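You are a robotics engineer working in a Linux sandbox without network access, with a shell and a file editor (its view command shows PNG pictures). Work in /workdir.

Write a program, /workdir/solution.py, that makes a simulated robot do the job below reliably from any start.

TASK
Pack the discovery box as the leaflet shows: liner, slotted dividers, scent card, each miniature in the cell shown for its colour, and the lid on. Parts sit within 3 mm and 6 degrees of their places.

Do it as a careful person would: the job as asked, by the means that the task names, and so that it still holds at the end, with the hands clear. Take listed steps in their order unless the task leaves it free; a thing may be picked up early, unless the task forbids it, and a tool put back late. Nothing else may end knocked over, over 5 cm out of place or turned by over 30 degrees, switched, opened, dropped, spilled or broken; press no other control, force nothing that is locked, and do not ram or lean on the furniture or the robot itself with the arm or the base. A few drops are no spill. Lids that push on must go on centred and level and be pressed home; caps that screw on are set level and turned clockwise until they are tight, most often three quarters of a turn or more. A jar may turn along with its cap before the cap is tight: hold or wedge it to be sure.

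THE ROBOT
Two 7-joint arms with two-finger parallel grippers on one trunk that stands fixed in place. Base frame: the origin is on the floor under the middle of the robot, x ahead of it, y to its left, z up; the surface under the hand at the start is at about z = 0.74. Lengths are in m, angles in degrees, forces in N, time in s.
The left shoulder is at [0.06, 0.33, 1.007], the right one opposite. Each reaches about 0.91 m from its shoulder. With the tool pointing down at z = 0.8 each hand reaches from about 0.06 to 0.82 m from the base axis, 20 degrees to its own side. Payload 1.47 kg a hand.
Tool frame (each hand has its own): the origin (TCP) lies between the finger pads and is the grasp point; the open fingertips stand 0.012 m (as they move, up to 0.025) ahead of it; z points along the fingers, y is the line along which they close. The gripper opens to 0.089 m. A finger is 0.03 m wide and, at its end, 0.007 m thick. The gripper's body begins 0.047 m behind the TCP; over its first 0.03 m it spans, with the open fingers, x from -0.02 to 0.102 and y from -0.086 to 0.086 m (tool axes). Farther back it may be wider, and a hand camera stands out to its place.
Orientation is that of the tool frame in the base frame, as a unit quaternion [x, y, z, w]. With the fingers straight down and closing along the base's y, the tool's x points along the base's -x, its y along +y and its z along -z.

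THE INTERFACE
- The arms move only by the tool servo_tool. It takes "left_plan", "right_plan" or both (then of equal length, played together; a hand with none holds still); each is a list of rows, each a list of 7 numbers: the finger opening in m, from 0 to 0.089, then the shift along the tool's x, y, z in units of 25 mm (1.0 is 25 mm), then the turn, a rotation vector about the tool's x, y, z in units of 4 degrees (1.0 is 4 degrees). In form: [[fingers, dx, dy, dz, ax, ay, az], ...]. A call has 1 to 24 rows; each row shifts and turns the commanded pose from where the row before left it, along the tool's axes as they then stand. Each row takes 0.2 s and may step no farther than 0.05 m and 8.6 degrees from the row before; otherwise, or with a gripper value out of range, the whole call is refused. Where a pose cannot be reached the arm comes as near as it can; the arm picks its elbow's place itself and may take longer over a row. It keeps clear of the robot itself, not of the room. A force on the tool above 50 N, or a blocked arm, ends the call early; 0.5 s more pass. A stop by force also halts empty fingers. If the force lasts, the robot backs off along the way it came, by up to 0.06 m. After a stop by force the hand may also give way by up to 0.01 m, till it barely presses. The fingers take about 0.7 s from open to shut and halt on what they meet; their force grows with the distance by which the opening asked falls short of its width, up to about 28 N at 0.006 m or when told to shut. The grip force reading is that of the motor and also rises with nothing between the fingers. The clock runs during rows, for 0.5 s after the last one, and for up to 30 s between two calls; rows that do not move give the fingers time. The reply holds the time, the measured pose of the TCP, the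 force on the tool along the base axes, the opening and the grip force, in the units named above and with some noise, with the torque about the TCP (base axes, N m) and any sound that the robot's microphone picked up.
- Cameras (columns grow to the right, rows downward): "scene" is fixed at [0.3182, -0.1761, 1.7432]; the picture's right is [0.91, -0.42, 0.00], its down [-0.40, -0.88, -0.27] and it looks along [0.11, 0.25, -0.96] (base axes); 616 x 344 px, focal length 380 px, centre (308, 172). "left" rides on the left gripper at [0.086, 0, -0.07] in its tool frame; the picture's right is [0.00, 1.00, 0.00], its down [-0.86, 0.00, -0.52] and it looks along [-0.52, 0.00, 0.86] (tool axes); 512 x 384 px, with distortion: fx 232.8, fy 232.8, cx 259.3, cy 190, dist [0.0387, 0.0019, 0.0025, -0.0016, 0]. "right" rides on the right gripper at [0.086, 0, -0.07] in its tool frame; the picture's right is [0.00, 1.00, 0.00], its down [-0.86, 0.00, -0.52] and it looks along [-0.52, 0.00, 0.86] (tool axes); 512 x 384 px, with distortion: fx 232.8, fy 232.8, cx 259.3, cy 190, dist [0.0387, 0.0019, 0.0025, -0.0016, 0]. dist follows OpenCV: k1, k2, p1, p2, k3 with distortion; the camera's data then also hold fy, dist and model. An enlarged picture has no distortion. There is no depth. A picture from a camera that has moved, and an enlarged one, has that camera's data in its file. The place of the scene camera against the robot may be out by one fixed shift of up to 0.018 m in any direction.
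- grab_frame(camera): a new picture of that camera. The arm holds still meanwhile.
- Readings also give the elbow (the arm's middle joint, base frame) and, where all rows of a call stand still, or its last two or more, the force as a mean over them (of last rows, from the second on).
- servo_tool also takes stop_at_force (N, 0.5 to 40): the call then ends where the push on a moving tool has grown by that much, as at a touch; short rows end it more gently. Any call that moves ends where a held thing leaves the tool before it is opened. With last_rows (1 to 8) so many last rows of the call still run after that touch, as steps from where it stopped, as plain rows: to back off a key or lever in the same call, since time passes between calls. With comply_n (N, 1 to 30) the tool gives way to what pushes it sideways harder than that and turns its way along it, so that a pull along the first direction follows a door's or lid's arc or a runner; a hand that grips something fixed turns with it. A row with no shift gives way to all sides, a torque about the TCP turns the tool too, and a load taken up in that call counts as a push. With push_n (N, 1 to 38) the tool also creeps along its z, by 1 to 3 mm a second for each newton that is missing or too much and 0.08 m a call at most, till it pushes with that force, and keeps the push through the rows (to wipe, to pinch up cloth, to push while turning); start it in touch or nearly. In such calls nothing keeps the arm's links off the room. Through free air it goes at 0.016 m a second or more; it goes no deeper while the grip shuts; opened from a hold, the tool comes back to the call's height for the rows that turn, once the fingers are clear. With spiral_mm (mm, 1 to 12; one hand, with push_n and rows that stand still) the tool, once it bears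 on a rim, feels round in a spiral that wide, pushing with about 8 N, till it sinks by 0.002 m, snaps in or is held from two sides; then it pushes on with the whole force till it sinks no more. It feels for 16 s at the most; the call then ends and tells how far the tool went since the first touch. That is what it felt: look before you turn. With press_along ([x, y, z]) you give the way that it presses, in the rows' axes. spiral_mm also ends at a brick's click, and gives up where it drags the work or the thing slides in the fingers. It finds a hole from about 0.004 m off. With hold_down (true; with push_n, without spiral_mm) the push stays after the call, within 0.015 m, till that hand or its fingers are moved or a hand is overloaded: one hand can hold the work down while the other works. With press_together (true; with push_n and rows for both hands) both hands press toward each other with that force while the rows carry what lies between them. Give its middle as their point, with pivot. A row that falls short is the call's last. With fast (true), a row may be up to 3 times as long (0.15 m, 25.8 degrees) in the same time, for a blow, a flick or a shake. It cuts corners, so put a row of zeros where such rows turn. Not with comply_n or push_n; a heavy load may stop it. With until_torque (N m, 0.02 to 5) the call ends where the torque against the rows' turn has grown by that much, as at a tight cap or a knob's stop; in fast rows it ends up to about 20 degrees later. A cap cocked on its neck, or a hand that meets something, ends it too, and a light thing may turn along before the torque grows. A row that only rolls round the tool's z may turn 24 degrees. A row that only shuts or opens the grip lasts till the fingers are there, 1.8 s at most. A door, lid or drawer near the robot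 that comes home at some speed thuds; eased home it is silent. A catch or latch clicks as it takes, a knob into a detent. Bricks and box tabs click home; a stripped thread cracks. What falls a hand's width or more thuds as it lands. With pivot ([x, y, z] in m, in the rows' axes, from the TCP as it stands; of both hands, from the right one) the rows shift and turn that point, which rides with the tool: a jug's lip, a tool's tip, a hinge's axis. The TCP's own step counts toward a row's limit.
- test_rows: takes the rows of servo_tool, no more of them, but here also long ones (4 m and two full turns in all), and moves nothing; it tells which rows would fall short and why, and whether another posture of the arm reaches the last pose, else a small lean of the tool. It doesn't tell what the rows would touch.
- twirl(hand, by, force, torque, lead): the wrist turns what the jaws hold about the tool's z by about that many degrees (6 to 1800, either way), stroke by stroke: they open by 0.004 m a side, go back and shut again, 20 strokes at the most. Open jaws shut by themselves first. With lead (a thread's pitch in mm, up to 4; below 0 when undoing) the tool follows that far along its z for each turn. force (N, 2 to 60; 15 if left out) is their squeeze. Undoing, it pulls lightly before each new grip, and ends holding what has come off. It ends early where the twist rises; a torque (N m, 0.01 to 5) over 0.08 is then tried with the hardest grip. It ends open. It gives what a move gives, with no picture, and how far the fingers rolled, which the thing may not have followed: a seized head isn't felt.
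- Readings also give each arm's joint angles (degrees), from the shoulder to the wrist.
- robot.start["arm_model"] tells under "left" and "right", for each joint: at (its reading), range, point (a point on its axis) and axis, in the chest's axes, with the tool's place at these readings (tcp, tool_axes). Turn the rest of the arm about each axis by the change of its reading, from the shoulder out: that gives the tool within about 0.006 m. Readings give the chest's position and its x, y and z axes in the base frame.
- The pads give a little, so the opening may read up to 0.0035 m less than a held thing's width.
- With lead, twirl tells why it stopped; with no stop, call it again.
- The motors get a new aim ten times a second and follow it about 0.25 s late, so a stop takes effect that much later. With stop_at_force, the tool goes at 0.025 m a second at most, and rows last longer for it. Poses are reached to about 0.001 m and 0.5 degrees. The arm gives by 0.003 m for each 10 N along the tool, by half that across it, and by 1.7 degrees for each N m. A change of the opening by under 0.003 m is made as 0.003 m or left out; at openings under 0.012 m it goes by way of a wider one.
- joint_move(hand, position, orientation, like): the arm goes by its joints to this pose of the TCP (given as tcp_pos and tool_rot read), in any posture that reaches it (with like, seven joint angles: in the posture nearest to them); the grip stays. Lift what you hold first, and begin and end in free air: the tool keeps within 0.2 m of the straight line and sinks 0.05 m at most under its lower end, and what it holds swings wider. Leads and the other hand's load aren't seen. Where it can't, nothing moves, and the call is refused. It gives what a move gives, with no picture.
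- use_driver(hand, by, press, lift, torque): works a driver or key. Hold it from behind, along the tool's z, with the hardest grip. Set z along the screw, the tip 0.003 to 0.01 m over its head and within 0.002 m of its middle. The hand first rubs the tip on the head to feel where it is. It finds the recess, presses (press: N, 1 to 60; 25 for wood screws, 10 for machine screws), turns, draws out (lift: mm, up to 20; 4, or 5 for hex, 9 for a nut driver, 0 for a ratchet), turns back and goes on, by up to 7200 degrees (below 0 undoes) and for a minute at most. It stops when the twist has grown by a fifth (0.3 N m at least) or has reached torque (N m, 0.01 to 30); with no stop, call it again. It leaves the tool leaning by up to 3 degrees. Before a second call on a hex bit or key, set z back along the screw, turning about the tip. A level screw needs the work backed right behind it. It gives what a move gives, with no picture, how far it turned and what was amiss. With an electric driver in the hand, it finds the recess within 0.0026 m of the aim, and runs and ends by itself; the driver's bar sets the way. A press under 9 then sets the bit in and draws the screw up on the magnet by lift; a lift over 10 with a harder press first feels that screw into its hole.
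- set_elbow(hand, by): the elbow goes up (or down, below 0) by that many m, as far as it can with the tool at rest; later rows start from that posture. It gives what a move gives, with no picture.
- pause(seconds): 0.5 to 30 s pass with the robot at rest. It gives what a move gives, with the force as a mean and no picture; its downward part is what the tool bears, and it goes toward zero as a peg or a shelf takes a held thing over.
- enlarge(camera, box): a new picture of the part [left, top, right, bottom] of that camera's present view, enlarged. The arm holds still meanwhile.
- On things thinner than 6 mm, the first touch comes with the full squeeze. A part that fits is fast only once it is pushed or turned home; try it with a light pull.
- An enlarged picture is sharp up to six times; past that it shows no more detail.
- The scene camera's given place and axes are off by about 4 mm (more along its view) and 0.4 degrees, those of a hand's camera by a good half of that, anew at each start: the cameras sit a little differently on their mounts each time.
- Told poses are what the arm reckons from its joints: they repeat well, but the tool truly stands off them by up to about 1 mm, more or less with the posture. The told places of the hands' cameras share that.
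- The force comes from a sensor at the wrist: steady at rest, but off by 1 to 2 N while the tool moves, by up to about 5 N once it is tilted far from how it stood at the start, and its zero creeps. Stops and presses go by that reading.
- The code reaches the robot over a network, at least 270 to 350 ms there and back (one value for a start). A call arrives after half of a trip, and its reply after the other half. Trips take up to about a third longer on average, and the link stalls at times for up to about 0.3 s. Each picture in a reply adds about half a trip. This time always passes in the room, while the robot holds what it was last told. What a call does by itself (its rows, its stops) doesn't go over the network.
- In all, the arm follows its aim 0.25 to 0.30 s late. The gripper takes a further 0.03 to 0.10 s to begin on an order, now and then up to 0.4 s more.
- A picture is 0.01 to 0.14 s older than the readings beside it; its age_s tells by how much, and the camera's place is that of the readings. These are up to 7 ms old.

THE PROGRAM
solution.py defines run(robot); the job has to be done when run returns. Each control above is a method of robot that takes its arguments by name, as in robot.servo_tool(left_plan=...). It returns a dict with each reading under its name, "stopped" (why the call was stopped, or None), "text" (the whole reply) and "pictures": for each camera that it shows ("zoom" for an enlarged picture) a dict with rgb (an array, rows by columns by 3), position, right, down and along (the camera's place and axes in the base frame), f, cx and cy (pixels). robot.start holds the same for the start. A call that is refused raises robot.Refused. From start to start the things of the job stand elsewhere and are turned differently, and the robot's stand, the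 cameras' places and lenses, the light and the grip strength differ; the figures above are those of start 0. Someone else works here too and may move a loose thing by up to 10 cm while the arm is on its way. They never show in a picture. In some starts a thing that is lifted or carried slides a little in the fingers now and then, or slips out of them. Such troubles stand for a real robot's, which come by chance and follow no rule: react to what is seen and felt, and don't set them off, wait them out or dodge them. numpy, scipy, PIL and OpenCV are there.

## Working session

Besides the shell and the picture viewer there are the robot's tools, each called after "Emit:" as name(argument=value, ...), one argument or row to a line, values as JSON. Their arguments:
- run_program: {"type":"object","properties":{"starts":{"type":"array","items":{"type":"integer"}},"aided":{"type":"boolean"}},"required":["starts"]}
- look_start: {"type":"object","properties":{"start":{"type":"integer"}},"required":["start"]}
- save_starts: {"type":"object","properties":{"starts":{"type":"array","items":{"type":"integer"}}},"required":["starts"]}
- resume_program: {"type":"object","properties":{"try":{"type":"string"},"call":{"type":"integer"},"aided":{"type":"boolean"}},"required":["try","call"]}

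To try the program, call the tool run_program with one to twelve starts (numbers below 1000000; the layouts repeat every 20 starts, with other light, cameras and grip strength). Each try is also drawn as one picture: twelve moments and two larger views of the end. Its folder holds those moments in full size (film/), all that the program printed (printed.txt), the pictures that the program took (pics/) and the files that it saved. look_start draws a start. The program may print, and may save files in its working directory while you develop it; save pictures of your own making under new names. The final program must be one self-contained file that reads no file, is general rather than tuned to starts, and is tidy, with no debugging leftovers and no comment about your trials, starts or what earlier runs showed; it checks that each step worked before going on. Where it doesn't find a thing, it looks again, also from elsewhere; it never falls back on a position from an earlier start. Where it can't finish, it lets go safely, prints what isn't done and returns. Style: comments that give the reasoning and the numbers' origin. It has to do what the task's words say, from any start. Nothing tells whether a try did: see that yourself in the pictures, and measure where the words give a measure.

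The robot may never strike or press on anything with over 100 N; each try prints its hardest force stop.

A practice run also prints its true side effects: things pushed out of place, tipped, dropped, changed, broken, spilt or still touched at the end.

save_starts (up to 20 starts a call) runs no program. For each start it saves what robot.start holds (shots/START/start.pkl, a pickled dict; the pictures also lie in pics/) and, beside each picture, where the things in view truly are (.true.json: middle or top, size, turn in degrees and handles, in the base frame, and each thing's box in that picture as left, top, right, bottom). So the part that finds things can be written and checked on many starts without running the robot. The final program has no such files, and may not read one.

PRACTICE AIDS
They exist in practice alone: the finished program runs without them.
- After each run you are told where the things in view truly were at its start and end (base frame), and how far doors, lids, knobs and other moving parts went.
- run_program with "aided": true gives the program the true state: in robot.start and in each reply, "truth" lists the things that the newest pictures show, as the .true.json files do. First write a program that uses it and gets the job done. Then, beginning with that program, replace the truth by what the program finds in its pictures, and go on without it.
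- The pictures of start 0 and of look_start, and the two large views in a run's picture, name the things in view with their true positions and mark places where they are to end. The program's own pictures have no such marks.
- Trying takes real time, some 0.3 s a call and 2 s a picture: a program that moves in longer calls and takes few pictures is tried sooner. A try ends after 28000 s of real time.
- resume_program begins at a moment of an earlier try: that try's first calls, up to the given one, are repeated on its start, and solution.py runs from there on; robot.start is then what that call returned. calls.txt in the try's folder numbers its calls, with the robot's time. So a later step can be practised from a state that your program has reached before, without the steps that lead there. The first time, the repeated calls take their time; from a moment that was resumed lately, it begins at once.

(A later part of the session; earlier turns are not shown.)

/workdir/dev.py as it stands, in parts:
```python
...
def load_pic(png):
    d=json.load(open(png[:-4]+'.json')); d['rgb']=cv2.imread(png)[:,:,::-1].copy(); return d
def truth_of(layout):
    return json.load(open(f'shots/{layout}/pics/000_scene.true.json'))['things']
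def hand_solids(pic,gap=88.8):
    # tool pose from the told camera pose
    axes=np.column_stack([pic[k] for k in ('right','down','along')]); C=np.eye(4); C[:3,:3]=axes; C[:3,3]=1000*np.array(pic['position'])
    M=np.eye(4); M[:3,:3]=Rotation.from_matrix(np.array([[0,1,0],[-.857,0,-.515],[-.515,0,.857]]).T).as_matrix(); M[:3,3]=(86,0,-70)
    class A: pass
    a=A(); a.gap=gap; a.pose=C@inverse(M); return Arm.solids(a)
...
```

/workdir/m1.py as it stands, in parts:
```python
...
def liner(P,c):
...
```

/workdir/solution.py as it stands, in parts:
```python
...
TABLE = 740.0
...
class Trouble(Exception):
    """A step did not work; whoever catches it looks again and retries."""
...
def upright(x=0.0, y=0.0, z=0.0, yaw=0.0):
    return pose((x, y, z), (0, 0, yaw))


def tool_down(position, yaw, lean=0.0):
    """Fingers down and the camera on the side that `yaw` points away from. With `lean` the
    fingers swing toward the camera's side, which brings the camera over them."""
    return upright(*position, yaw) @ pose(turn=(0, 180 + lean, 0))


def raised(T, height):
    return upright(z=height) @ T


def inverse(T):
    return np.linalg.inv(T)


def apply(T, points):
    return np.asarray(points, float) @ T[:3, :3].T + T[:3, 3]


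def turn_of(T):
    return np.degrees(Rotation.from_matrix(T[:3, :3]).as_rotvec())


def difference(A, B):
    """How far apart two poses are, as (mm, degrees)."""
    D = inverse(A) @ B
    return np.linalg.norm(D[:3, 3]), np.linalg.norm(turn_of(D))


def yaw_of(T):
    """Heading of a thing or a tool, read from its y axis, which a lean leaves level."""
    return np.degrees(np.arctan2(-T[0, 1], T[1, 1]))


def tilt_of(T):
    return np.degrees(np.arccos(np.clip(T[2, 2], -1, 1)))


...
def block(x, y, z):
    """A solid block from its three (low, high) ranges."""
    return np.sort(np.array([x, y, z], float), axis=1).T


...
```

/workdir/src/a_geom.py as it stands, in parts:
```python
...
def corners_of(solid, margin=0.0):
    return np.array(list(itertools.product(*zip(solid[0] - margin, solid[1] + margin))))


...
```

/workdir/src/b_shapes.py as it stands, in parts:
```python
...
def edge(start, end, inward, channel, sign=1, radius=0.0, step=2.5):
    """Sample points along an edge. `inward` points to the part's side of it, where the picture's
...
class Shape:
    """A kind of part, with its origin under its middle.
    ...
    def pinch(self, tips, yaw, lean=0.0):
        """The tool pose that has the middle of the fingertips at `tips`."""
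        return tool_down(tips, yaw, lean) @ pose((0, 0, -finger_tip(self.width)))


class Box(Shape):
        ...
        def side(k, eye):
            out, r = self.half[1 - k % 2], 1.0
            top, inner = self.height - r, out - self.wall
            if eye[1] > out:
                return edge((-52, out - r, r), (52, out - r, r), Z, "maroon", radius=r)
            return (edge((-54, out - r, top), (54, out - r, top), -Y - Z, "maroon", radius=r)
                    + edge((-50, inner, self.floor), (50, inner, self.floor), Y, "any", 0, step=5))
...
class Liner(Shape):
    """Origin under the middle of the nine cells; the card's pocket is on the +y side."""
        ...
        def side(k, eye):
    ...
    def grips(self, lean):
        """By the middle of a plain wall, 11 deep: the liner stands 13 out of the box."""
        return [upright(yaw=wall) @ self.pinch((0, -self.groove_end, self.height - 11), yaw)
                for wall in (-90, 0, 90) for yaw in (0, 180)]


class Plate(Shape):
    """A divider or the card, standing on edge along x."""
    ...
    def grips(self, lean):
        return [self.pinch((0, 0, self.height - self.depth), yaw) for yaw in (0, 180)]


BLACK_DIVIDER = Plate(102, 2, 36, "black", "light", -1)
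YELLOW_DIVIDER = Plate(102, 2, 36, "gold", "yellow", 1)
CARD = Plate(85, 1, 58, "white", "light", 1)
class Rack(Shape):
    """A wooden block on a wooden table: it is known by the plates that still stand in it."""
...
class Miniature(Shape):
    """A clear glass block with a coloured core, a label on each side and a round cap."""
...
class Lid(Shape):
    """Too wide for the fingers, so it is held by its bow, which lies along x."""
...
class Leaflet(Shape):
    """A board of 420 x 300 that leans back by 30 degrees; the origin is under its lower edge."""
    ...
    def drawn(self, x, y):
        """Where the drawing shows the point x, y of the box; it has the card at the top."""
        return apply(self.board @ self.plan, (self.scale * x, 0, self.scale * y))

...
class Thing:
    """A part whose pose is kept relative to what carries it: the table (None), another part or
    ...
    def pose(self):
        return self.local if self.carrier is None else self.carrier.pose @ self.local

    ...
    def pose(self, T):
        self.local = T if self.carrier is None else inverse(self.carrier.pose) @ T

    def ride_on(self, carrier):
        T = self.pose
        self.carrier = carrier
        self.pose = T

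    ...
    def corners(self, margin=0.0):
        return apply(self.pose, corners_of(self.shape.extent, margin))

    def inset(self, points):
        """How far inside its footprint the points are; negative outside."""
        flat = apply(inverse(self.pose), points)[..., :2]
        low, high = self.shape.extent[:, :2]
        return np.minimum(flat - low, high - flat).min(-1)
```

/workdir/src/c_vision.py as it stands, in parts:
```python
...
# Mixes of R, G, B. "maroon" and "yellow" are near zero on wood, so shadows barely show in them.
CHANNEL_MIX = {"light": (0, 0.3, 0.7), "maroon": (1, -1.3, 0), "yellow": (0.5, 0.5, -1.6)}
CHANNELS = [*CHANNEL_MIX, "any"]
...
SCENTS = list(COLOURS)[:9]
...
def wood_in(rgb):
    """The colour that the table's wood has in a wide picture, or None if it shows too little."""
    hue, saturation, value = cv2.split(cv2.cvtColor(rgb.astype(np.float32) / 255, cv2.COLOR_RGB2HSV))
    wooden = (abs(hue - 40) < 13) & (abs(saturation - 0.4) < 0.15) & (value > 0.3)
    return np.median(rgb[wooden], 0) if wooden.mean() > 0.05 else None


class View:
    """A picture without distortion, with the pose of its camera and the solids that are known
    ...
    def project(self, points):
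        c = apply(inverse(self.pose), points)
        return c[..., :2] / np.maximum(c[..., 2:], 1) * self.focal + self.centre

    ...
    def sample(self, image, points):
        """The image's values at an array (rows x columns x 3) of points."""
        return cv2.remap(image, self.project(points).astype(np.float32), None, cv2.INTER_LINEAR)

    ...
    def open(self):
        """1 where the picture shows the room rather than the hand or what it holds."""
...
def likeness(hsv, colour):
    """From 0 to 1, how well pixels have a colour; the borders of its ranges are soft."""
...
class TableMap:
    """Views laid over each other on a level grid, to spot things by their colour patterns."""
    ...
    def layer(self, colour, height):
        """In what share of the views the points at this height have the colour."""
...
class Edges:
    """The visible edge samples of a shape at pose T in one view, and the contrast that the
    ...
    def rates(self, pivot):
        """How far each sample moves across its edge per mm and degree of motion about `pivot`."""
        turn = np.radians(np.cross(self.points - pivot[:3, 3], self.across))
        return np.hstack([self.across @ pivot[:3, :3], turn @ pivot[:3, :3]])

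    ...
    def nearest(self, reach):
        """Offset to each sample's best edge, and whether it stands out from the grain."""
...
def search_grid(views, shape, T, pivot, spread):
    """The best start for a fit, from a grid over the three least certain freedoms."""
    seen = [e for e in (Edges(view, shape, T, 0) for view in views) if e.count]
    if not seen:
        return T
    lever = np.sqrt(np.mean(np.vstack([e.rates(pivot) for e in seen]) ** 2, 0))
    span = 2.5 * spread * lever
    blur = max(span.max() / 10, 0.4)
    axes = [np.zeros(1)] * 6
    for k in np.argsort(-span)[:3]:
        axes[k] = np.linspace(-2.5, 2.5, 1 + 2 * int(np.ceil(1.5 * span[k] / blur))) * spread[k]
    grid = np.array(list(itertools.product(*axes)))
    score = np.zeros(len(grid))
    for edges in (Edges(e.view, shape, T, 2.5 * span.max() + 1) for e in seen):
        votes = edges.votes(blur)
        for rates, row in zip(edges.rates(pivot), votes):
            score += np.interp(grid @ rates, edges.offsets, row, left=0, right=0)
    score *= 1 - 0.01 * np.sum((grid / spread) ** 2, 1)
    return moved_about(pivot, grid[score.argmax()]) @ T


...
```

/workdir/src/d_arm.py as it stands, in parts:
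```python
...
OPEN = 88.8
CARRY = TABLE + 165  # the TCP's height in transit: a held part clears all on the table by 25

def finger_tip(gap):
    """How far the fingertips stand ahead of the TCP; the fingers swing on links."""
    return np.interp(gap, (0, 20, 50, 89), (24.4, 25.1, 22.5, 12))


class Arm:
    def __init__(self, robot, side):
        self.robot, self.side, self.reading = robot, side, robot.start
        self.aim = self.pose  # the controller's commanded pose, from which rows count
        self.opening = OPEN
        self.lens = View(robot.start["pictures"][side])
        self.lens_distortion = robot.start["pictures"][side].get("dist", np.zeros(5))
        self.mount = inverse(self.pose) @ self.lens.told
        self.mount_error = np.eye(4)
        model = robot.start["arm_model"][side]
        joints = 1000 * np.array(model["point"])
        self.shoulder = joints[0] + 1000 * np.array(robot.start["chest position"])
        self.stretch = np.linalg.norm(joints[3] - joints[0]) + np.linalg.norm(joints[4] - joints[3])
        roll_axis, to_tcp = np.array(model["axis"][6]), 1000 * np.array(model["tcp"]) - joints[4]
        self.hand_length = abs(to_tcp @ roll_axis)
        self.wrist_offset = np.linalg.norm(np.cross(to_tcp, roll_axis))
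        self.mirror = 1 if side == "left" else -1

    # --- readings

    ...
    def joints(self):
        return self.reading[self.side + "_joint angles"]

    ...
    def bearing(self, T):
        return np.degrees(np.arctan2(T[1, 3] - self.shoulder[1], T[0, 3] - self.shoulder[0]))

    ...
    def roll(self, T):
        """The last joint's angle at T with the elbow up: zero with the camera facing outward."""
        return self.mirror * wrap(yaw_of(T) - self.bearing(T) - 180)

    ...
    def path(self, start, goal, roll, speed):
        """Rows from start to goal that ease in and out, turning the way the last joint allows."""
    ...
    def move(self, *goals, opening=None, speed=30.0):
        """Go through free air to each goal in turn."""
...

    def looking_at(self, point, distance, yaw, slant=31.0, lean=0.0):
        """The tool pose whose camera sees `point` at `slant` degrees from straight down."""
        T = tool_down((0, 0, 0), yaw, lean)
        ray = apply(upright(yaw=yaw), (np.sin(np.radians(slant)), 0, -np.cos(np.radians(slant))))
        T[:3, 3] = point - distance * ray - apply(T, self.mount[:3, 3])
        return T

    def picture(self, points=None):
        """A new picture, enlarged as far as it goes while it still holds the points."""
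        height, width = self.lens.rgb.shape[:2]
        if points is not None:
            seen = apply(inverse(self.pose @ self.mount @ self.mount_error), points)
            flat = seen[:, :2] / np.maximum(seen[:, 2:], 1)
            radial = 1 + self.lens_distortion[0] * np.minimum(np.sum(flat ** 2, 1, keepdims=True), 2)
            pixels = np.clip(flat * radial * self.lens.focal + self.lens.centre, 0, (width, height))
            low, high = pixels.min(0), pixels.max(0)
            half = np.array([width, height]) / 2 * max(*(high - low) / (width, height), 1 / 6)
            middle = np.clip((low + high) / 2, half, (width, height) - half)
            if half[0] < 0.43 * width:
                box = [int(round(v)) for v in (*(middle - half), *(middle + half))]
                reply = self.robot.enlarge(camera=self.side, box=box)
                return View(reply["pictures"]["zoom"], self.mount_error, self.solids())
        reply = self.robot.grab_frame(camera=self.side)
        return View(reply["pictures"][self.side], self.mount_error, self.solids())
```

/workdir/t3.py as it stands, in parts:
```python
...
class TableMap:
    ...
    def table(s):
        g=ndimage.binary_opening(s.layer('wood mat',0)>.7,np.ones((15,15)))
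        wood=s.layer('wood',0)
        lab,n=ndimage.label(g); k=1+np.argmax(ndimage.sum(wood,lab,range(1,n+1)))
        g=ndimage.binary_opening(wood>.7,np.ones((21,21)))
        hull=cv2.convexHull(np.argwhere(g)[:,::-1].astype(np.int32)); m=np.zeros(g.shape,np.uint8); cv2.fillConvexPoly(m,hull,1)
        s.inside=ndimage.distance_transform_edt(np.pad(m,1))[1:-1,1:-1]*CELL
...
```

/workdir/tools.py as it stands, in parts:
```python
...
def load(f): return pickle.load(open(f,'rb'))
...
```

View /workdir/v/a.png

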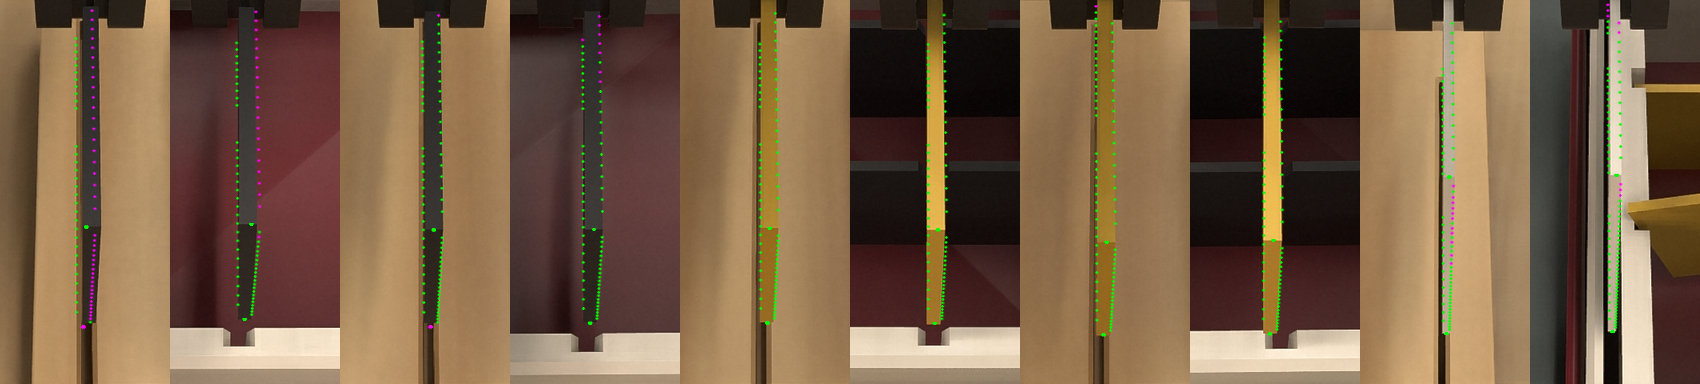

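```bash
cd /workdir; python3 - <<'EOF'
s=open('src/c_vision.py').read()
s=s.replace('''CHANNEL_MIX = {"light": (0, 0.3, 0.7), "maroon": (1, -1.3, 0), "yellow": (0.5, 0.5, -1.6)}''','''CHANNEL_MIX = {"light": (0, 0.3, 0.7), "warm": (0.8, 0.2, 0), "maroon": (1, -1.3, 0),
               "yellow": (0.5, 0.5, -1.6)}''')
s=s.replace('''    lever = np.sqrt(np.mean(np.vstack([e.rates(pivot) for e in seen]) ** 2, 0))''','''    lever = np.percentile(np.abs(np.vstack([e.rates(pivot) for e in seen])), 85, axis=0)''')
open('src/c_vision.py','w').write(s)
s=open('src/b_shapes.py').read()
s=s.replace('Plate(102, 2, 36, "black", "light", -1)','Plate(102, 2, 36, "black", "warm", -1)')
open('src/b_shapes.py','w').write(s)
s=open('src/d_arm.py').read()
a=s.index("def finger_tip"); b=s.index("class Arm:")
s=s[:a].rstrip('\n')+'''
# Corners of the gripper's body and of its camera, in the tool frame.
HAND = np.vstack([corners_of(block((-35, 35), (-65, 65), (-160, -45))),
                  corners_of(block((75, 112), (-22, 22), (-100, -63))),
                  corners_of(block((-16, 16), (-25, 25), (0, 25)))])


'''+s[b:]
s=s.replace('''        self.lens = View(robot.start["pictures"][side])
''','''        self.lens = View(robot.start["pictures"][side])
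        self.wood = self.lens.wood
''')
s=s.replace('''        self.mirror = 1 if side == "left" else -1
''','''        self.mirror = 1 if side == "left" else -1
        self.rest = tool_down((330, 400 * self.mirror, TABLE + 320), 180)
''')
s=s.replace('''                return View(reply["pictures"]["zoom"], self.mount_error, self.solids())
        reply = self.robot.grab_frame(camera=self.side)
        return View(reply["pictures"][self.side], self.mount_error, self.solids())
''','''                return View(reply["pictures"]["zoom"], self.mount_error, self.solids(), self.wood)
        picture = self.robot.grab_frame(camera=self.side)["pictures"][self.side]
        wood = wood_in(picture["rgb"])
        self.wood = self.wood if wood is None else wood
        return View(picture, self.mount_error, self.solids(), self.wood)


''')
a=s.index("    def looking_at"); b=s.index("    def picture(")
s=s[:a]+'''    def looking_at(self, point, distance, yaw, lean):
        """The tool pose that has `point` a little above the middle of the picture, clear of the
        fingers: the camera looks 31 degrees off their direction, the point lies 27 off."""
        T = tool_down((0, 0, 0), yaw, lean)
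        ray = np.array([-np.sin(np.radians(27)), 0, np.cos(np.radians(27))])
        T[:3, 3] = point - apply(T, self.mount[:3, 3] + distance * ray)
        return T

'''+s[b:]
open('src/d_arm.py','w').write(s)
EOF
cat > src/e_job.py <<'EOF'
# ---------------------------------------------------------------- the job

class Packer:
    def __init__(self, robot):
        self.arms = self.left, self.right = Arm(robot, "left"), Arm(robot, "right")
        self.leaflet, self.lid = Thing("leaflet", Leaflet()), Thing("lid", Lid())
        self.box, self.rack = Thing("box", Box()), Thing("rack", Rack())
        self.liner = Thing("liner", Liner())
        self.miniatures = {c: Thing(c + " miniature", Miniature(c)) for c in SCENTS}
        # In this order they are spotted: what is found first rules out its place for the rest.
        self.things = [self.leaflet, self.lid, self.box, self.rack, self.liner,
                       *self.miniatures.values()]
        self.table = self.bare = None

    # --- keeping clear

    def strain(self, arm, T):
        """How awkward a tool pose is: about 0.1 if easy, infinite if it cannot be done."""
        slack = min(arm.slack(T), arm.slack(raised(T, max(CARRY - T[2, 3], 0))))
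        if slack < 6 or abs(arm.roll(T)) > 150 or not self.is_clear(T):
            return np.inf
        # What stands beyond our table is unknown, so a low hand should not hang over its edge.
        hand = apply(T, HAND)
        overhang = -self.table.inset(hand[hand[:, 2] < TABLE + 140]).min(initial=0)
        across = max(-arm.mirror * T[1, 3], 0)
        return (arm.roll(T) / 130) ** 4 + 8 / slack + overhang / 30 + across / 300

    def is_clear(self, T):
        """Whether the hand stays 15 away from the leaflet."""
        x, y, z = apply(inverse(self.leaflet.pose @ Leaflet.board) @ T, HAND).T
        return not np.any((abs(x) < 225) & (y > -15) & (z < 315))

    def go(self, arm, goal, opening=None):
        """Take an arm somewhere over the table, with the other one out of its way."""
        for other in self.arms:
            if other is not arm:
                self.park(other)
        self.travel(arm, goal, opening)

    def travel(self, arm, goal, opening=None):
        """Rise to carrying height, cross over and come down; if the leaflet is in the way, cross
        by way of a point nearer to the robot."""
        up, over = (raised(T, max(CARRY - T[2, 3], 0)) for T in (arm.aim, goal))
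        route = [up, over, goal]
        if self.table and not all(map(self.is_clear, arm.path(up, over, arm.joints[6], 30)[0])):
            nearer = up.copy()
            nearer[:3, 3] = (self.leaflet.pose[0, 3] - 200, (up[1, 3] + over[1, 3]) / 2, CARRY + 40)
            route.insert(1, nearer)
        arm.move(*route, opening=opening)

    def park(self, arm):
        if difference(arm.aim, arm.rest)[0] > 10:
            self.travel(arm, arm.rest)

    def held_by(self, arm):
        return next((thing for thing in self.things if thing.carrier is arm), None)

    # --- finding things

    def picture(self, arm, points=None):
        view, held = arm.picture(points), self.held_by(arm)
        view.solids += held.solids() if held else []
        return view

    def survey(self, shift=0.0):
        """Look over the whole table with the free hands and spot all that stands loose on it."""
        views = []
        for arm in self.arms:
            if not self.held_by(arm):
                m = arm.mirror
                for x, y, lean in ((380, 270, 20), (630, 250, 30), (460 + 40 * m, 0, 30 + 5 * m)):
                    self.go(arm, tool_down((x - shift, y * m, TABLE + 330), 180, lean), OPEN)
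                    views.append(arm.picture())
        chart = TableMap(views, (150, -650), (1000, 550))
        if self.table is None:
            self.outline_table(chart)
        loose = [thing for thing in self.things if thing.carrier is None]
        for i, thing in enumerate(loose):
            if thing.local is None or thing is not self.leaflet:
                self.spot(thing, chart, loose[:i], thing.shape.turns)

    def outline_table(self, chart):
        """The table is the rectangle round all wide stretches of wood."""
        wood = chart.layer("wood", 0) > 0.7
        wide = ndimage.binary_opening(wood, np.ones((21, 21)))
        middle, size, yaw = cv2.minAreaRect(chart.points[wide][:, :2].astype(np.float32))
        self.table = Thing("table", Shape(), upright(*middle, TABLE, yaw))
        self.table.shape.extent = block(*(np.array([-0.5, 0.5]) * s for s in (*size, 0)))
        self.bare = chart.points[ndimage.distance_transform_edt(wood) * chart.cell > 40][::23]

    def spot(self, thing, chart, others, turns):
        """Update a thing's pose from its colour pattern, away from the others' places."""
        allowed = self.table.inset(chart.points) > (60 if thing is self.leaflet else 5)
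        for other in others:
            if other is not thing and other.local is not None:
                allowed &= other.inset(chart.points) < -8
        T, score = chart.spot(thing.shape, allowed, turns)
        if score < 0.3:
            return False
        thing.pose = raised(T, 0.7 if thing.carrier is None else 4)
        return True

    def spot_near(self, thing, view, radius, turns):
        middle, reach = thing.pose[:2, 3], radius + np.abs(thing.shape.extent[:, 0]).max() + 40
        chart = TableMap([view], middle - reach, middle + reach)
        others = [t for t in self.things[:5] if t.carrier is None and t is not thing.carrier]
        before = thing.pose
        if self.spot(thing, chart, others, turns) \
                and np.linalg.norm(thing.pose[:2, 3] - middle) < radius:
            return True
        thing.pose = before
        return False

    def viewpoints(self, thing, arm, distance):
        """Tool poses for looking at a thing, as (strain, pose), the easiest first."""
        middle = apply(thing.pose, thing.shape.extent.mean(0))
        found = []
        for yaw, lean in itertools.product(range(0, 360, 30), (0, 54)):
            T = arm.looking_at(middle, distance, yaw, lean)
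            cost = self.strain(arm, T) + lean / 100
            if cost < np.inf and apply(T, HAND)[:, 2].min() > TABLE + 80:
                found.append((cost, T))
        return sorted(found, key=lambda option: option[0])

    def measure(self, thing, arm):
        """Fit a thing from where the hand is. Returns the view, or None if it isn't there."""
        shape, before = thing.shape, thing.pose
        view = self.picture(arm, thing.corners(25))
        turns = shape.turns if shape.symmetry == 4 else yaw_of(before) + np.arange(-8, 9, 2)
        if self.spot_near(thing, view, 25, turns):
            best = max((fit([view], shape, thing.pose @ upright(yaw=turn), shape.spread)
                        for turn in shape.guesses), key=lambda f: f.matched)
            best = fit([view], shape, best.pose, shape.spread)
            if best.matched > 0.62:
                thing.pose = best.pose
                return view
        thing.pose = before
        return None

    def locate(self, thing, arms):
        """Measure a thing from close by. If it is not where it was, look round there from higher
        up, and then over the whole table. Returns the close view."""
        distance = 200 if isinstance(thing.shape, Miniature) else 250
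        tried = []
        for attempt in range(5):
            options = [(cost + rank + sum(difference(T, old)[1] < 45 for old in tried), arm, T)
                       for rank, arm in enumerate(arms) if not self.held_by(arm)
                       for cost, T in self.viewpoints(thing, arm, distance)]
            if options:
                _, arm, T = min(options, key=lambda option: option[0])
                tried.append(T)
                self.go(arm, T)
                view = self.measure(thing, arm)
                if view:
                    return view
                print(f"The {thing.name} is not where it was; looking for it.")
                self.go(arm, (self.viewpoints(thing, arm, 380) or [(0, T)])[0][1])
                if attempt != 2 and self.spot_near(thing, self.picture(arm), 150, thing.shape.turns):
                    continue
            self.survey(20 * attempt)
        raise Trouble(f"the {thing.name} was not found")

    def calibrate(self, arm):
        """A hand's camera sits up to 3 mm off its told place. Views of one thing from several
        sides only agree once that is allowed for."""
        kinds = [thing for thing in (self.liner, self.lid, self.box)]
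        for thing in sorted(kinds, key=lambda t: -sum(c < 1 for c, _ in self.viewpoints(t, arm, 250))):
            views, used = [self.locate(thing, [arm])], [arm.aim]
            for _ in range(3):
                _, T = max(self.viewpoints(thing, arm, 250), key=lambda option: min(
                    difference(option[1], old)[1] for old in used) - 30 * option[0])
                self.go(arm, T)
                used.append(T)
                views.append(self.picture(arm, thing.corners(10)))
            result = fit(views, thing.shape, thing.pose, (3, 3, 1, 1, 1, 2),
                         mount_spread=(2.5, 2.5, 2.5, 0.25, 0.25, 0.25))
            if result.matched > 0.75:
                thing.pose, arm.mount_error = result.pose, inverse(views[0].told) @ views[0].pose
                return
        raise Trouble(f"the {arm.side} camera could not be calibrated")

    def read_leaflet(self):
        """The colours of the nine cells, row by row from the card, out of the drawing "from above"."""
        shape = self.leaflet.shape
        for yaw, lean in ((0, 75), (15, 68), (-15, 68), (0, 55)):
            middle = apply(self.leaflet.pose, shape.drawn(0, 0))
            heading = yaw_of(self.leaflet.pose) - 90 + yaw
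            arm = min(self.arms, key=lambda a: self.strain(a, a.looking_at(middle, 300, heading, lean)))
            self.go(arm, arm.looking_at(middle, 300, heading, lean))
            view = arm.picture(middle + corners_of(np.zeros((2, 3)), 45))
            frame = fit([view], shape, self.leaflet.pose, (4, 4, 1, 0.3, 0.3, 1),
                        upright(*middle, yaw_of(self.leaflet.pose)))
            # Each dot is a cap 14 wide; the paper beside the drawing is the reference for white.
            spots = [[shape.drawn(x + dx, y - Liner.offset + dy) for dx in (-2, 2) for dy in (-2, 2)]
                     for y in (33, 0, -33) for x in (-33, 0, 33)]
            paper = [[shape.drawn(x, y) for x in (-75, 75) for y in (-30, 30)]]
            rgb = np.median(view.sample(view.smooth, apply(frame.pose, spots + paper)), 1)
            hsv = cv2.cvtColor((1.2 * rgb[None, :9] / rgb[9]).astype(np.float32), cv2.COLOR_RGB2HSV)
            match = np.array([likeness(hsv[0], colour) for colour in SCENTS]).T
            cells, colours = optimize.linear_sum_assignment(-match)
            if frame.matched > 0.7 and np.sort(match[cells, colours])[1] > 0.5:
                return [SCENTS[k] for k in colours]
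        raise Trouble("the leaflet could not be read")

    # --- planning

    def best_grip(self, arm, shape, T, lean):
        """The easiest way to hold a shape at T, as (strain, grip)."""
        return min(((self.strain(arm, T @ grip), grip) for grip in shape.grips(lean)),
                   key=lambda option: option[0])

    def best_seat(self, arm, shape, grip, seats):
        """The easiest of the seats, and of their equal turns, for a grip, as (strain, seat)."""
        turned = [seat @ upright(yaw=360 * k / shape.symmetry) for seat in seats
                  for k in range(shape.symmetry)]
        options = []
        for seat in turned:
            T = self.base.pose @ seat @ grip
            # Next to the card there is room only for fingers that close along it.
            beside_card = shape.symmetry == 4 and seat[1, 3] > 30 and abs((seat @ grip)[1, 1]) > 0.5
            options.append((np.inf if beside_card else self.strain(arm, T), seat))
        return min(options, key=lambda option: option[0])

    def direct_plans(self, shape, T, seats):
        """All ways to take a shape from T to a seat in one go, as (cost, arm, grip). A lean adds
        reach, but beyond 20 degrees the fingers would not clear the cells."""
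        plans = []
        for arm, lean in itertools.product(self.arms, shape.leans[:3]):
            for grip in shape.grips(lean):
                cost = self.strain(arm, T @ grip) + self.best_seat(arm, shape, grip, seats)[0]
                plans.append((cost + (lean / 10) ** 2, arm, grip))
        return plans

    def free_spots(self, thing):
        """Places of bare wood with room for a thing, and for the fingers round it."""
        room = np.abs(thing.shape.extent[:, 0]).max() * 1.4 + 25
        spots = self.bare[self.table.inset(self.bare) > room]
        for other in self.things:
            if other is not thing and other.carrier is None:
                spots = spots[other.inset(spots) < -room]
        return spots

    def plan(self, thing, seats):
        """Which arm takes a thing by which grip, and the spot on the table where it has to be
        set down for a new grip (None if it can go straight to its seat)."""
        shape, T = thing.shape, thing.pose
        cost, arm, grip = min(self.direct_plans(shape, T, seats), key=lambda plan: plan[0])
        plans = [(cost, arm, grip, None)]
        if cost > 2.5 and not isinstance(shape, Plate):
            spots = self.free_spots(thing)
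            spots = spots[np.argsort(np.linalg.norm(spots - (450, 0, TABLE), axis=1))[:120:6]]
            onward = [min(plan[0] for plan in self.direct_plans(shape, upright(*spot), seats))
                      for spot in spots]
            for arm, lean in itertools.product(self.arms, shape.leans):
                cost, grip = self.best_grip(arm, shape, T, lean)
                for spot, rest in zip(spots, onward):
                    place = upright(*spot, 0) @ upright(yaw=arm.bearing(upright(*spot)) + 180 - yaw_of(grip))
                    plans.append((2 + cost + lean / 50 + self.strain(arm, place @ grip) + rest,
                                  arm, grip, place))
        cost, *plan = min(plans, key=lambda plan: plan[0])
        if cost == np.inf:
            raise Trouble(f"the {thing.name} is out of reach")
        return plan

    # --- handling

    def pick(self, arm, thing, grip):
        """Come straight down with the fingers 5 clear on each side, shut them and lift."""
        shape, T = thing.shape, thing.pose @ grip
        clearance = TABLE + 70 - apply(T, HAND)[:, 2].min()  # nothing on the table is over 62 high
        self.go(arm, raised(T, max(clearance, 20)), opening=shape.width + 10)
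        if arm.feel_to(T, 4, 2.5) > 2:
            arm.move(raised(arm.aim, 40))
            raise Trouble(f"the fingers met something above the {thing.name}")
        arm.grip(0)
        if not -3.5 < arm.gap - shape.width < 1.5 or arm.gap < 0.5:
            arm.grip(max(arm.gap, shape.width) + 8)
            arm.move(raised(arm.aim, 50))
            raise Trouble(f"the fingers missed the {thing.name}")
        thing.carrier, thing.local = arm, inverse(grip)
        if arm.feel_to(raised(arm.aim, 20), 10, 4):
            raise Trouble(f"the {thing.name} did not come free")

    def release(self, arm, thing, carrier):
        thing.ride_on(carrier)
        arm.grip(thing.shape.width + 6.5)
        arm.move(raised(arm.aim, 30))

    def set_down(self, arm, thing, place):
        def at(height):
            return raised(place, height) @ inverse(thing.local)
        self.go(arm, at(68))
        if arm.feel_to(at(6), 4, 4):
            raise Trouble(f"the spot for the {thing.name} is not free")
        arm.feel_to(at(-3), 3, 0.8)
        self.release(arm, thing, None)

    def measure_held(self, arm, thing, view):
        """Fit the thing in the fingers, which may have slid or turned between their pads."""
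        pads = arm.pose @ pose((0, 0, finger_tip(arm.gap) - 6))
        view.solids = arm.solids()
        spread = np.array([1.2, 0.4, 1, 0.5, 1.5, 1.5 if thing.shape.symmetry == 4 else 0.6])
        best = fit([view], thing.shape, thing.pose, spread, pads)
        if best.matched < 0.8:
            wider = fit([view], thing.shape, thing.pose, spread * (3, 1, 3, 1, 3, 2), pads)
            best = wider if wider.matched > best.matched + 0.05 else best
        if best.matched < 0.5:
            raise Trouble(f"the {thing.name} does not sit in the fingers as it should")
        thing.pose = best.pose

    def measure_base(self, arm):
        view = self.picture(arm, self.base.corners(6))
        view.solids += [solid for thing in self.things if thing.carrier is self.base
                        for solid in thing.solids()]
        result = fit([view], self.base.shape, self.base.pose, (1.5, 1.5, 0.7, 0.5, 0.5, 0.8))
        if result.matched > 0.6:
            self.base.pose = result.pose
            return view
        return None

    def insert(self, arm, thing, seats, mouth, peek=0.0, stop_short=0.0):
        """Bring the held thing into its seat. Its foot meets the seat's mouth `mouth` above home.
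        A wide thing hides the seat from the camera, so it first hovers `peek` short of it."""
        def at(height, nudge=(0, 0)):
            return self.base.pose @ upright(*nudge, height) @ seat @ inverse(thing.local)

        for attempt in range(3):
            cost, seat = self.best_seat(arm, thing.shape, inverse(thing.local), seats)
            if cost == np.inf:
                raise Trouble(f"the seat of the {thing.name} is out of this hand's reach")
            hover = 67 - seat[2, 3]  # the card is 58 high
            self.go(arm, at(hover) @ pose((-peek, 0, 0)))
            view = self.measure_base(arm)
            if view:
                break
            self.locate(self.base, self.arms)
        else:
            raise Trouble(f"the {self.base.name} does not show under the {thing.name}")
        if not peek:
            view = arm.picture(np.array([c for c in thing.corners(6) if apply(inverse(arm.pose), c)[0] > -30]
                                        + [apply(arm.pose, (0, 0, 10))]))
        self.measure_held(arm, thing, view)
        arm.move(at(hover))
        # The clearance is 0.5 to 1, about what the arm errs by: where it is blocked, try beside.
        for nudge in ((0, 0), (0.8, 0), (-0.8, 0), (0, 0.8), (0, -0.8), (1.4, 1.4), (-1.4, -1.4),
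                      (1.4, -1.4), (-1.4, 1.4)):
            arm.move(at(mouth + 4, nudge))
            if not (arm.feel_to(at(mouth - 6, nudge), 4, 0.8)
                    or arm.feel_to(at(stop_short + 3, nudge), 5, 2) > 1):
                break
            arm.feel_to(raised(arm.aim, mouth + 5 - (inverse(at(0)) @ arm.aim)[2, 3] * -1), 10, 4)
        else:
            arm.move(at(hover))
            raise Trouble(f"the {thing.name} does not go in")
        if not stop_short:
            arm.feel_to(at(-2.5, nudge), 8 if thing is self.lid else 3, 0.7)
        self.release(arm, thing, self.base)
        thing.local = seat

    def pack(self, thing, seats, mouth, **how):
        for attempt in range(6):
            try:
                arm = thing.carrier
                if arm not in self.arms:
                    arms = sorted(self.arms, key=lambda a: min(
                        [p[0] for p in self.direct_plans(thing.shape, thing.pose, seats) if p[1] is a]
                        + [9 + np.linalg.norm(thing.pose[:3, 3] - a.shoulder)]))
                    if isinstance(thing.shape, Plate):
                        view = self.locate(self.rack, arms)
                        self.rack.shape.plates, rest = [], self.rack.shape.plates
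                        view.solids += self.rack.solids()
                        self.rack.shape.plates = rest
                        thing.pose = fit([view], thing.shape, thing.pose, (1.5, 0.5, 0.2, 1.5, 0.2, 0.7),
                                         thing.pose @ upright(z=12)).pose
                    else:
                        self.locate(thing, arms)
                    arm, grip, place = self.plan(thing, seats)
                    self.pick(arm, thing, grip)
                    if isinstance(thing.shape, Plate):
                        self.rack.shape.plates.pop(0)
                    if place is not None:
                        self.set_down(arm, thing, place)
                        continue
                self.insert(arm, thing, seats, mouth, **how)
                return arm
            except Trouble as trouble:
                print(f"Trouble: {trouble}.")
                for arm in self.arms:
                    if self.held_by(arm) and arm.gap < 0.4:
                        raise
        raise Trouble(f"the {thing.name} could not be packed")

    def work(self):
        for arm in self.arms[::-1]:
            self.park(arm)
        self.survey()
        colours = self.read_leaflet()
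        print(colours)
        for arm in self.arms[::-1]:
            self.calibrate(arm)
        self.base = self.box
        self.locate(self.box, self.arms)
        seats = [upright(yaw=yaw) @ upright(0, -Liner.offset, Box.floor + 0.7) for yaw in (0, 180)]
        seats.sort(key=lambda seat: self.best_grip(self.left, CARD, self.box.pose @ seat @ upright(0, 56), 0)[0])
        self.pack(self.liner, seats[:1], Box.height - Box.floor, peek=40)
        self.liner.ride_on(None)
        self.box.ride_on(self.liner)
        self.base = self.liner
        half = Liner.pitch / 2
        for (shape, slot), name, seat in zip(list(self.rack.shape.plates),
                ("first black divider", "second black divider", "first yellow divider", "second yellow divider", "scent card"),
                (upright(0, half), upright(0, -half), upright(half, 0, 0, 90), upright(-half, 0, 0, 90), upright(0, np.mean(Liner.pocket)))):
            plate = Thing(name, shape, slot)
            plate.carrier = self.rack
            self.things.append(plate)
            arm = self.pack(plate, [seat], Liner.height, stop_short=9 if shape is YELLOW_DIVIDER else 0)
            if shape is YELLOW_DIVIDER:
                T = plate.pose @ shape.pinch((0, 0, shape.height), 0)
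                T = min((T, T @ upright(yaw=180)), key=lambda t: difference(t, arm.aim)[1])
                arm.move(raised(T, 16), opening=0)
                arm.feel_to(raised(T, -3), 5, 1)
                arm.move(raised(T, 30))
        for colour, (y, x) in zip(colours, itertools.product((33, 0, -33), (-33, 0, 33))):
            self.pack(self.miniatures[colour], [upright(x, y)], Liner.height)
        self.pack(self.lid, [upright(0, Liner.offset, Box.height - Box.floor - 0.7)], 13.7, peek=50)
        for arm in self.arms:
            self.park(arm)


def run(robot):
    try:
        Packer(robot).work()
    except Trouble as trouble:
        print("Not done:", trouble)
EOF
cat > src/dev_hooks.py <<'EOF'

# ======================= development hooks (not part of the final program)
import pickle, os, time as _time
_N=[0]; _LOG=[]
def _log(*a):
    with open('log.txt','a') as f: print(*a,file=f)
_print=print
def print(*a,**k):
    _print(*a,**k); _log('>>',*a)
def overlay(view,shape,T,im=None):
    if im is None: im=view.rgb[:,:,::-1].copy()
    e=Edges(view,shape,T,1.5)
    if e.count:
        sc=max(0.5,2*e.pixel)
        off,found=e.nearest(sc)
        for u,o,f in zip(view.project(e.points),off,found):
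            cv2.circle(im,tuple((u*16).astype(int).tolist()),12,(0,255,0) if f and abs(o)<0.6*sc else (255,0,255),-1,cv2.LINE_AA,4)
    return im
def fmt(T): return f'[{T[0,3]:.1f} {T[1,3]:.1f} {T[2,3]:.1f} yaw {yaw_of(T):.1f} tilt {min(tilt_of(T),180-tilt_of(T)):.1f}]' if T is not None else 'None'
def fmt6(D): return np.round(np.r_[D[:3,3],turn_of(D)],2).tolist()
_fit=fit; _PEND=[]; _CALL=[0]
def _flush():
    if not _PEND: return
    r,views,shape,guess,spread,pivot,ms,before,solids,attrs=max(_PEND[::-1],key=lambda p:p[0].matched) if len(_PEND)==2 else _PEND[-1]
    others=' '.join(f'{p[0].matched:.2f}' for p in _PEND) if len(_PEND)>1 else ''
    _PEND.clear()
    _N[0]+=1; nm=type(shape).__name__; pv=guess if pivot is None else pivot
    _log(f'   fit{_N[0]:03d} {nm} m={r.matched:.2f} n={r.count} {fmt(r.pose)} d={fmt6(inverse(pv)@r.pose@inverse(guess)@pv)} {others}')
    os.makedirs('fits',exist_ok=True)
    keep=views[-1].solids; views[-1].solids=solids[-1]
    cv2.imwrite(f'fits/{_N[0]:03d}_{nm}.jpg',overlay(views[-1],shape,r.pose),[1,88]); views[-1].solids=keep
    pickle.dump(dict(views=[dict(rgb=cv2.imencode('.jpg',v.rgb,[1,97,cv2.IMWRITE_JPEG_SAMPLING_FACTOR,cv2.IMWRITE_JPEG_SAMPLING_FACTOR_444])[1],focal=v.focal,centre=v.centre,told=v.told,pose=p,solids=s,wood=v.wood) for v,p,s in zip(views,before,solids)],shape=nm,attrs=attrs,guess=guess,spread=spread,pivot=pivot,mount_spread=ms,result=r.pose,matched=r.matched),open(f'fits/{_N[0]:03d}_{nm}.pkl','wb'))
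def fit(views,shape,guess,spread,pivot=None,mount_spread=None):
    if _PEND and (_PEND[-1][1][-1] is not views[-1] or _PEND[-1][2] is not shape): _flush()
    before=[v.pose.copy() for v in views]
    r=_fit(views,shape,guess,spread,pivot,mount_spread)
    attrs={k:v for k,v in vars(shape).items() if k in('length','sign','colour')}; attrs['n']=len(getattr(shape,'plates',[]))
    _PEND.append((r,views,shape,guess,spread,pivot,mount_spread,before,[list(v.solids) for v in views],attrs))
    if mount_spread is not None: _flush(); _log('   mount',fmt6(inverse(views[0].told)@views[0].pose))
    return r
_feel=Arm.feel_to
def feel_to(self,goal,force,step):
    f0=self.force; z0=self.aim[2,3]; r=_feel(self,goal,force,step)
    _log(f'   feel {self.side[0]} {z0:.0f}>{goal[2,3]:.0f} short={r:.1f} err={np.round(self.pose[:3,3]-goal[:3,3],1).tolist()} dF={np.round(self.force-f0,1).tolist()} gap={self.gap:.1f} c{_CALL[0]}')
    return r
Arm.feel_to=feel_to
_spot=TableMap.spot
def spot(self,shape,allowed,turns):
    _flush(); T,s=_spot(self,shape,allowed,turns); _log(f'   spot {type(shape).__name__} {getattr(shape,"colour","")} {s:.2f} {fmt(T)}'); return T,s
TableMap.spot=spot
def _trace(name):
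    f=getattr(Packer,name)
    def g(self,*a,**k):
        _flush()
        _log(name,*[x.name if isinstance(x,Thing) else x.side if isinstance(x,Arm) else '' for x in a],f'c{_CALL[0]}',*[f'j={[round(j) for j in x.joints]} {fmt(x.pose)}' for x in a if isinstance(x,Arm)])
        try: return f(self,*a,**k)
        finally: _flush()
    setattr(Packer,name,g)
for _n in _TRACE if '_TRACE' in globals() else ('survey','locate','calibrate','read_leaflet','pick','set_down','insert','pack','release'):
    if hasattr(Packer,_n): _trace(_n)
class _Spy:
    def __init__(s,r): s._r=r; s.start=r.start; s.Refused=r.Refused
    def __getattr__(s,n):
        f=getattr(s._r,n)
        def g(**k):
            _flush(); r=f(**k); _CALL[0]+=1
            if r.get('stopped') and 'as much as was asked' not in r['stopped']: _log(f'   STOP c{_CALL[0]}',r['stopped'][:200])
            for l in r.get('text','').split('\n'):
                if 'sound' in l or 'heard' in l or 'microphone' in l: _log(f'   SOUND c{_CALL[0]}',l[:120])
            return r
        return g
_run=run
def run(robot):
    t0=_time.time()
    try: _run(_Spy(robot))
    finally: _flush(); _log(f'real {_time.time()-t0:.0f}s cpu {_time.process_time():.0f}s')
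EOF
cat > build.sh <<'EOF'
#!/bin/bash
cd /workdir
if [ "$1" = final ]; then cat src/[a-z]_*.py > solution.py; else cat src/[a-z]_*.py src/dev_hooks.py $1 > solution.py; fi
python3 -m py_compile solution.py && wc -l solution.py
EOF
chmod +x build.sh; ls src; ./build.sh
cat > t5.py <<'EOF'
from dev import *
class Rb:
    def __init__(s,l): s.start=pickle.load(open(f'shots/{l}/start.pkl','rb'))
def packer(l):
    P=Packer(Rb(l)); vs=[]
    for i,f in enumerate(sorted(f for f in glob.glob(f'sv/{l}/*.png') if '/000_' not in f)):
        p=load_pic(f)
        if i!=3: vs.append(View(p,solids=hand_solids(p),wood=wood_in(p['rgb'])))
    chart=TableMap(vs,(150,-650),(1000,550)); P.outline_table(chart)
    for i,t in enumerate(P.things): P.spot(t,chart,P.things[:i],t.shape.turns)
    return P
if __name__=='__main__':
  for l in range(20):
    t0=time.time(); P=packer(l); t1=time.time(); tr={t['name']:t for t in truth_of(l)[::-1]}; bad=[]
    for t,n in [(P.box,'discovery box'),(P.liner,'grooved liner'),(P.rack,'yellow divider')]+[(m,m.name) for m in P.miniatures.values()]:
        c=1000*np.array(tr[n]['centre'])
        if t.local is None or np.linalg.norm(t.pose[:2,3]-c[:2])>9: bad.append(t.name)
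        t.pose=upright(c[0],c[1],740,tr[n]['yaw'])
    P.base=P.box
    seats = [upright(yaw=yaw) @ upright(0, -Liner.offset, Box.floor + 0.7) for yaw in (0, 180)]
    seats.sort(key=lambda seat: P.best_grip(P.left, CARD, P.box.pose @ seat @ upright(0, 56), 0)[0])
    def pl(t,s):
        try:
            a,g,p=P.plan(t,s); return f'{a.side[0]}{180-tilt_of(g):.0f}'+('' if p is None else f'>({p[0,3]:.0f},{p[1,3]:.0f})')
        except Trouble: return 'XX'
    out=[pl(P.liner,seats[:1])]; P.liner.pose=P.box.pose@seats[0]; P.base=P.liner; h=16.5
    for (sh,slot),seat in zip(P.rack.shape.plates,(upright(0,h),upright(0,-h),upright(h,0,0,90),upright(-h,0,0,90),upright(0,55.85))): out.append(pl(Thing('p',sh,P.rack.pose@slot),[seat]))
    out.append('|')
    for c,(y,x) in zip(SCENTS,itertools.product((33,0,-33),(-33,0,33))): out.append(pl(P.miniatures[c],[upright(x,y)]))
    out+=['|',pl(P.lid,[upright(0,2.9,26.3)])]
    print(l,bad,' '.join(out),'vp',min(len(P.viewpoints(m,P.left,200))+len(P.viewpoints(m,P.right,200)) for m in P.miniatures.values()),f'{t1-t0:.0f}s {time.time()-t1:.0f}s')
EOF
python3 t5.py
```

```text
a_geom.py
b_shapes.py
c_vision.py
d_arm.py
dev_hooks.py
e_job.py
1385 solution.py
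0 [] l0 l0 l0 l0 l0 l0 | l0 l0 l0 r0 r10 l0 r0 l0 l0 | l0 vp 10 9s 0s
1 [] l0 l0 l0 l0 l0 l0 | r0 r0 l0 r0 l0 r0 l0 r0 r0 | r0 vp 8 9s 0s
2 [] l0 l0 l0 l0 l0 l0 | r45>(540,-94) l0 l0 r10 l0 r10 r0>(540,-94) l0 r0>(540,-94) | l0 vp 0 8s 0s
3 [] l0 l0 l0 l0 l0 l0 | r0 r0 r0 r0 r0 r10 r0 r0 r0 | r0 vp 0 8s 0s
4 [] l0 l0 l0 l0 l0 l0 | r0 r0 r0 r0 r0 r20>(408,-4) l0 r0 r0 | r0 vp 0 9s 0s
5 [] l0 l0 l0 l0 l0 l0 | r0 r0 l0 l0 r0 r0 l0 r0 r0 | r0 vp 10 9s 0s
6 [] l0 l0 l0 l0 l0 l0 | r0 r10 r0 r0 XX l0 r0 l0 l0 | r0 vp 0 9s 0s
7 [] l0 l0 l0 l0 l0 l0 | l0 l0 l0 r0 r0 r0 l0 l0 l0 | r0 vp 6 9s 0s
8 [] l0 l0 l0 l0 l0 l0 | r0 r0 l0 l0 r0 r0 l0 r0 r0 | r0 vp 10 9s 0s
9 [] l0 l0 l0 l0 l0 l0 | l0 r10 r10 l0 r0 r10 l0 r0 r0 | r0 vp 10 9s 0s
10 [] l0 l0 l0 l0 l0 l0 | r0 r33>(576,-264) r0 r0 r0 r10 r0 r0 r10 | r0 vp 0 9s 0s
11 [] l0 l0 l0 l0 l0 l0 | r0 r0 r0 r0 r0 r0 r0 r0 r0 | r0 vp 10 9s 0s
12 [] l0 l0 l0 l0 l0 l0 | r0>(500,-96) r0>(500,-96) r0>(500,-96) r20>(500,-96) l10 l10 l10 r0>(500,-96) r0>(500,-96) | l0 vp 0 9s 1s
13 [] l0 l0 l0 l0 l0 l0 | r0 r0 r0 l0 r0 r0 l0 r0 r0 | r0 vp 10 9s 0s
14 [] l0 l0 l0 l0 l0 l0 | r0 r0 l0 r0 r0 r0 l0 r0 r0 | r0 vp 10 9s 0s
15 [] l0 l0 l0 l0 l0 l0 | r0 r0 r0 r0 r0 r0 r0 r0 r0 | r0 vp 6 8s 0s
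16 [] l0 l0 l0 l0 l0 l0 | r0 r0 l0 r0 r0 r0 r0 r10 r0 | r0 vp 4 8s 0s
17 [] l0 l0 l0 l0 l0 l0 | r0 l0 l0 l0 r0 r0 r0 r0 r0 | r0 vp 10 9s 0s
18 [] l0 l0 l0 l0 l0 l0 | r0 r0 r0 r0 r0 r0 r0 r0 r0 | r0 vp 10 8s 0s
19 [] l0 l0 l0 l0 l0 l0 | r0 r0 r0 r0 r0 r0 l0 r0 l0 | r0 vp 10 8s 0s
```

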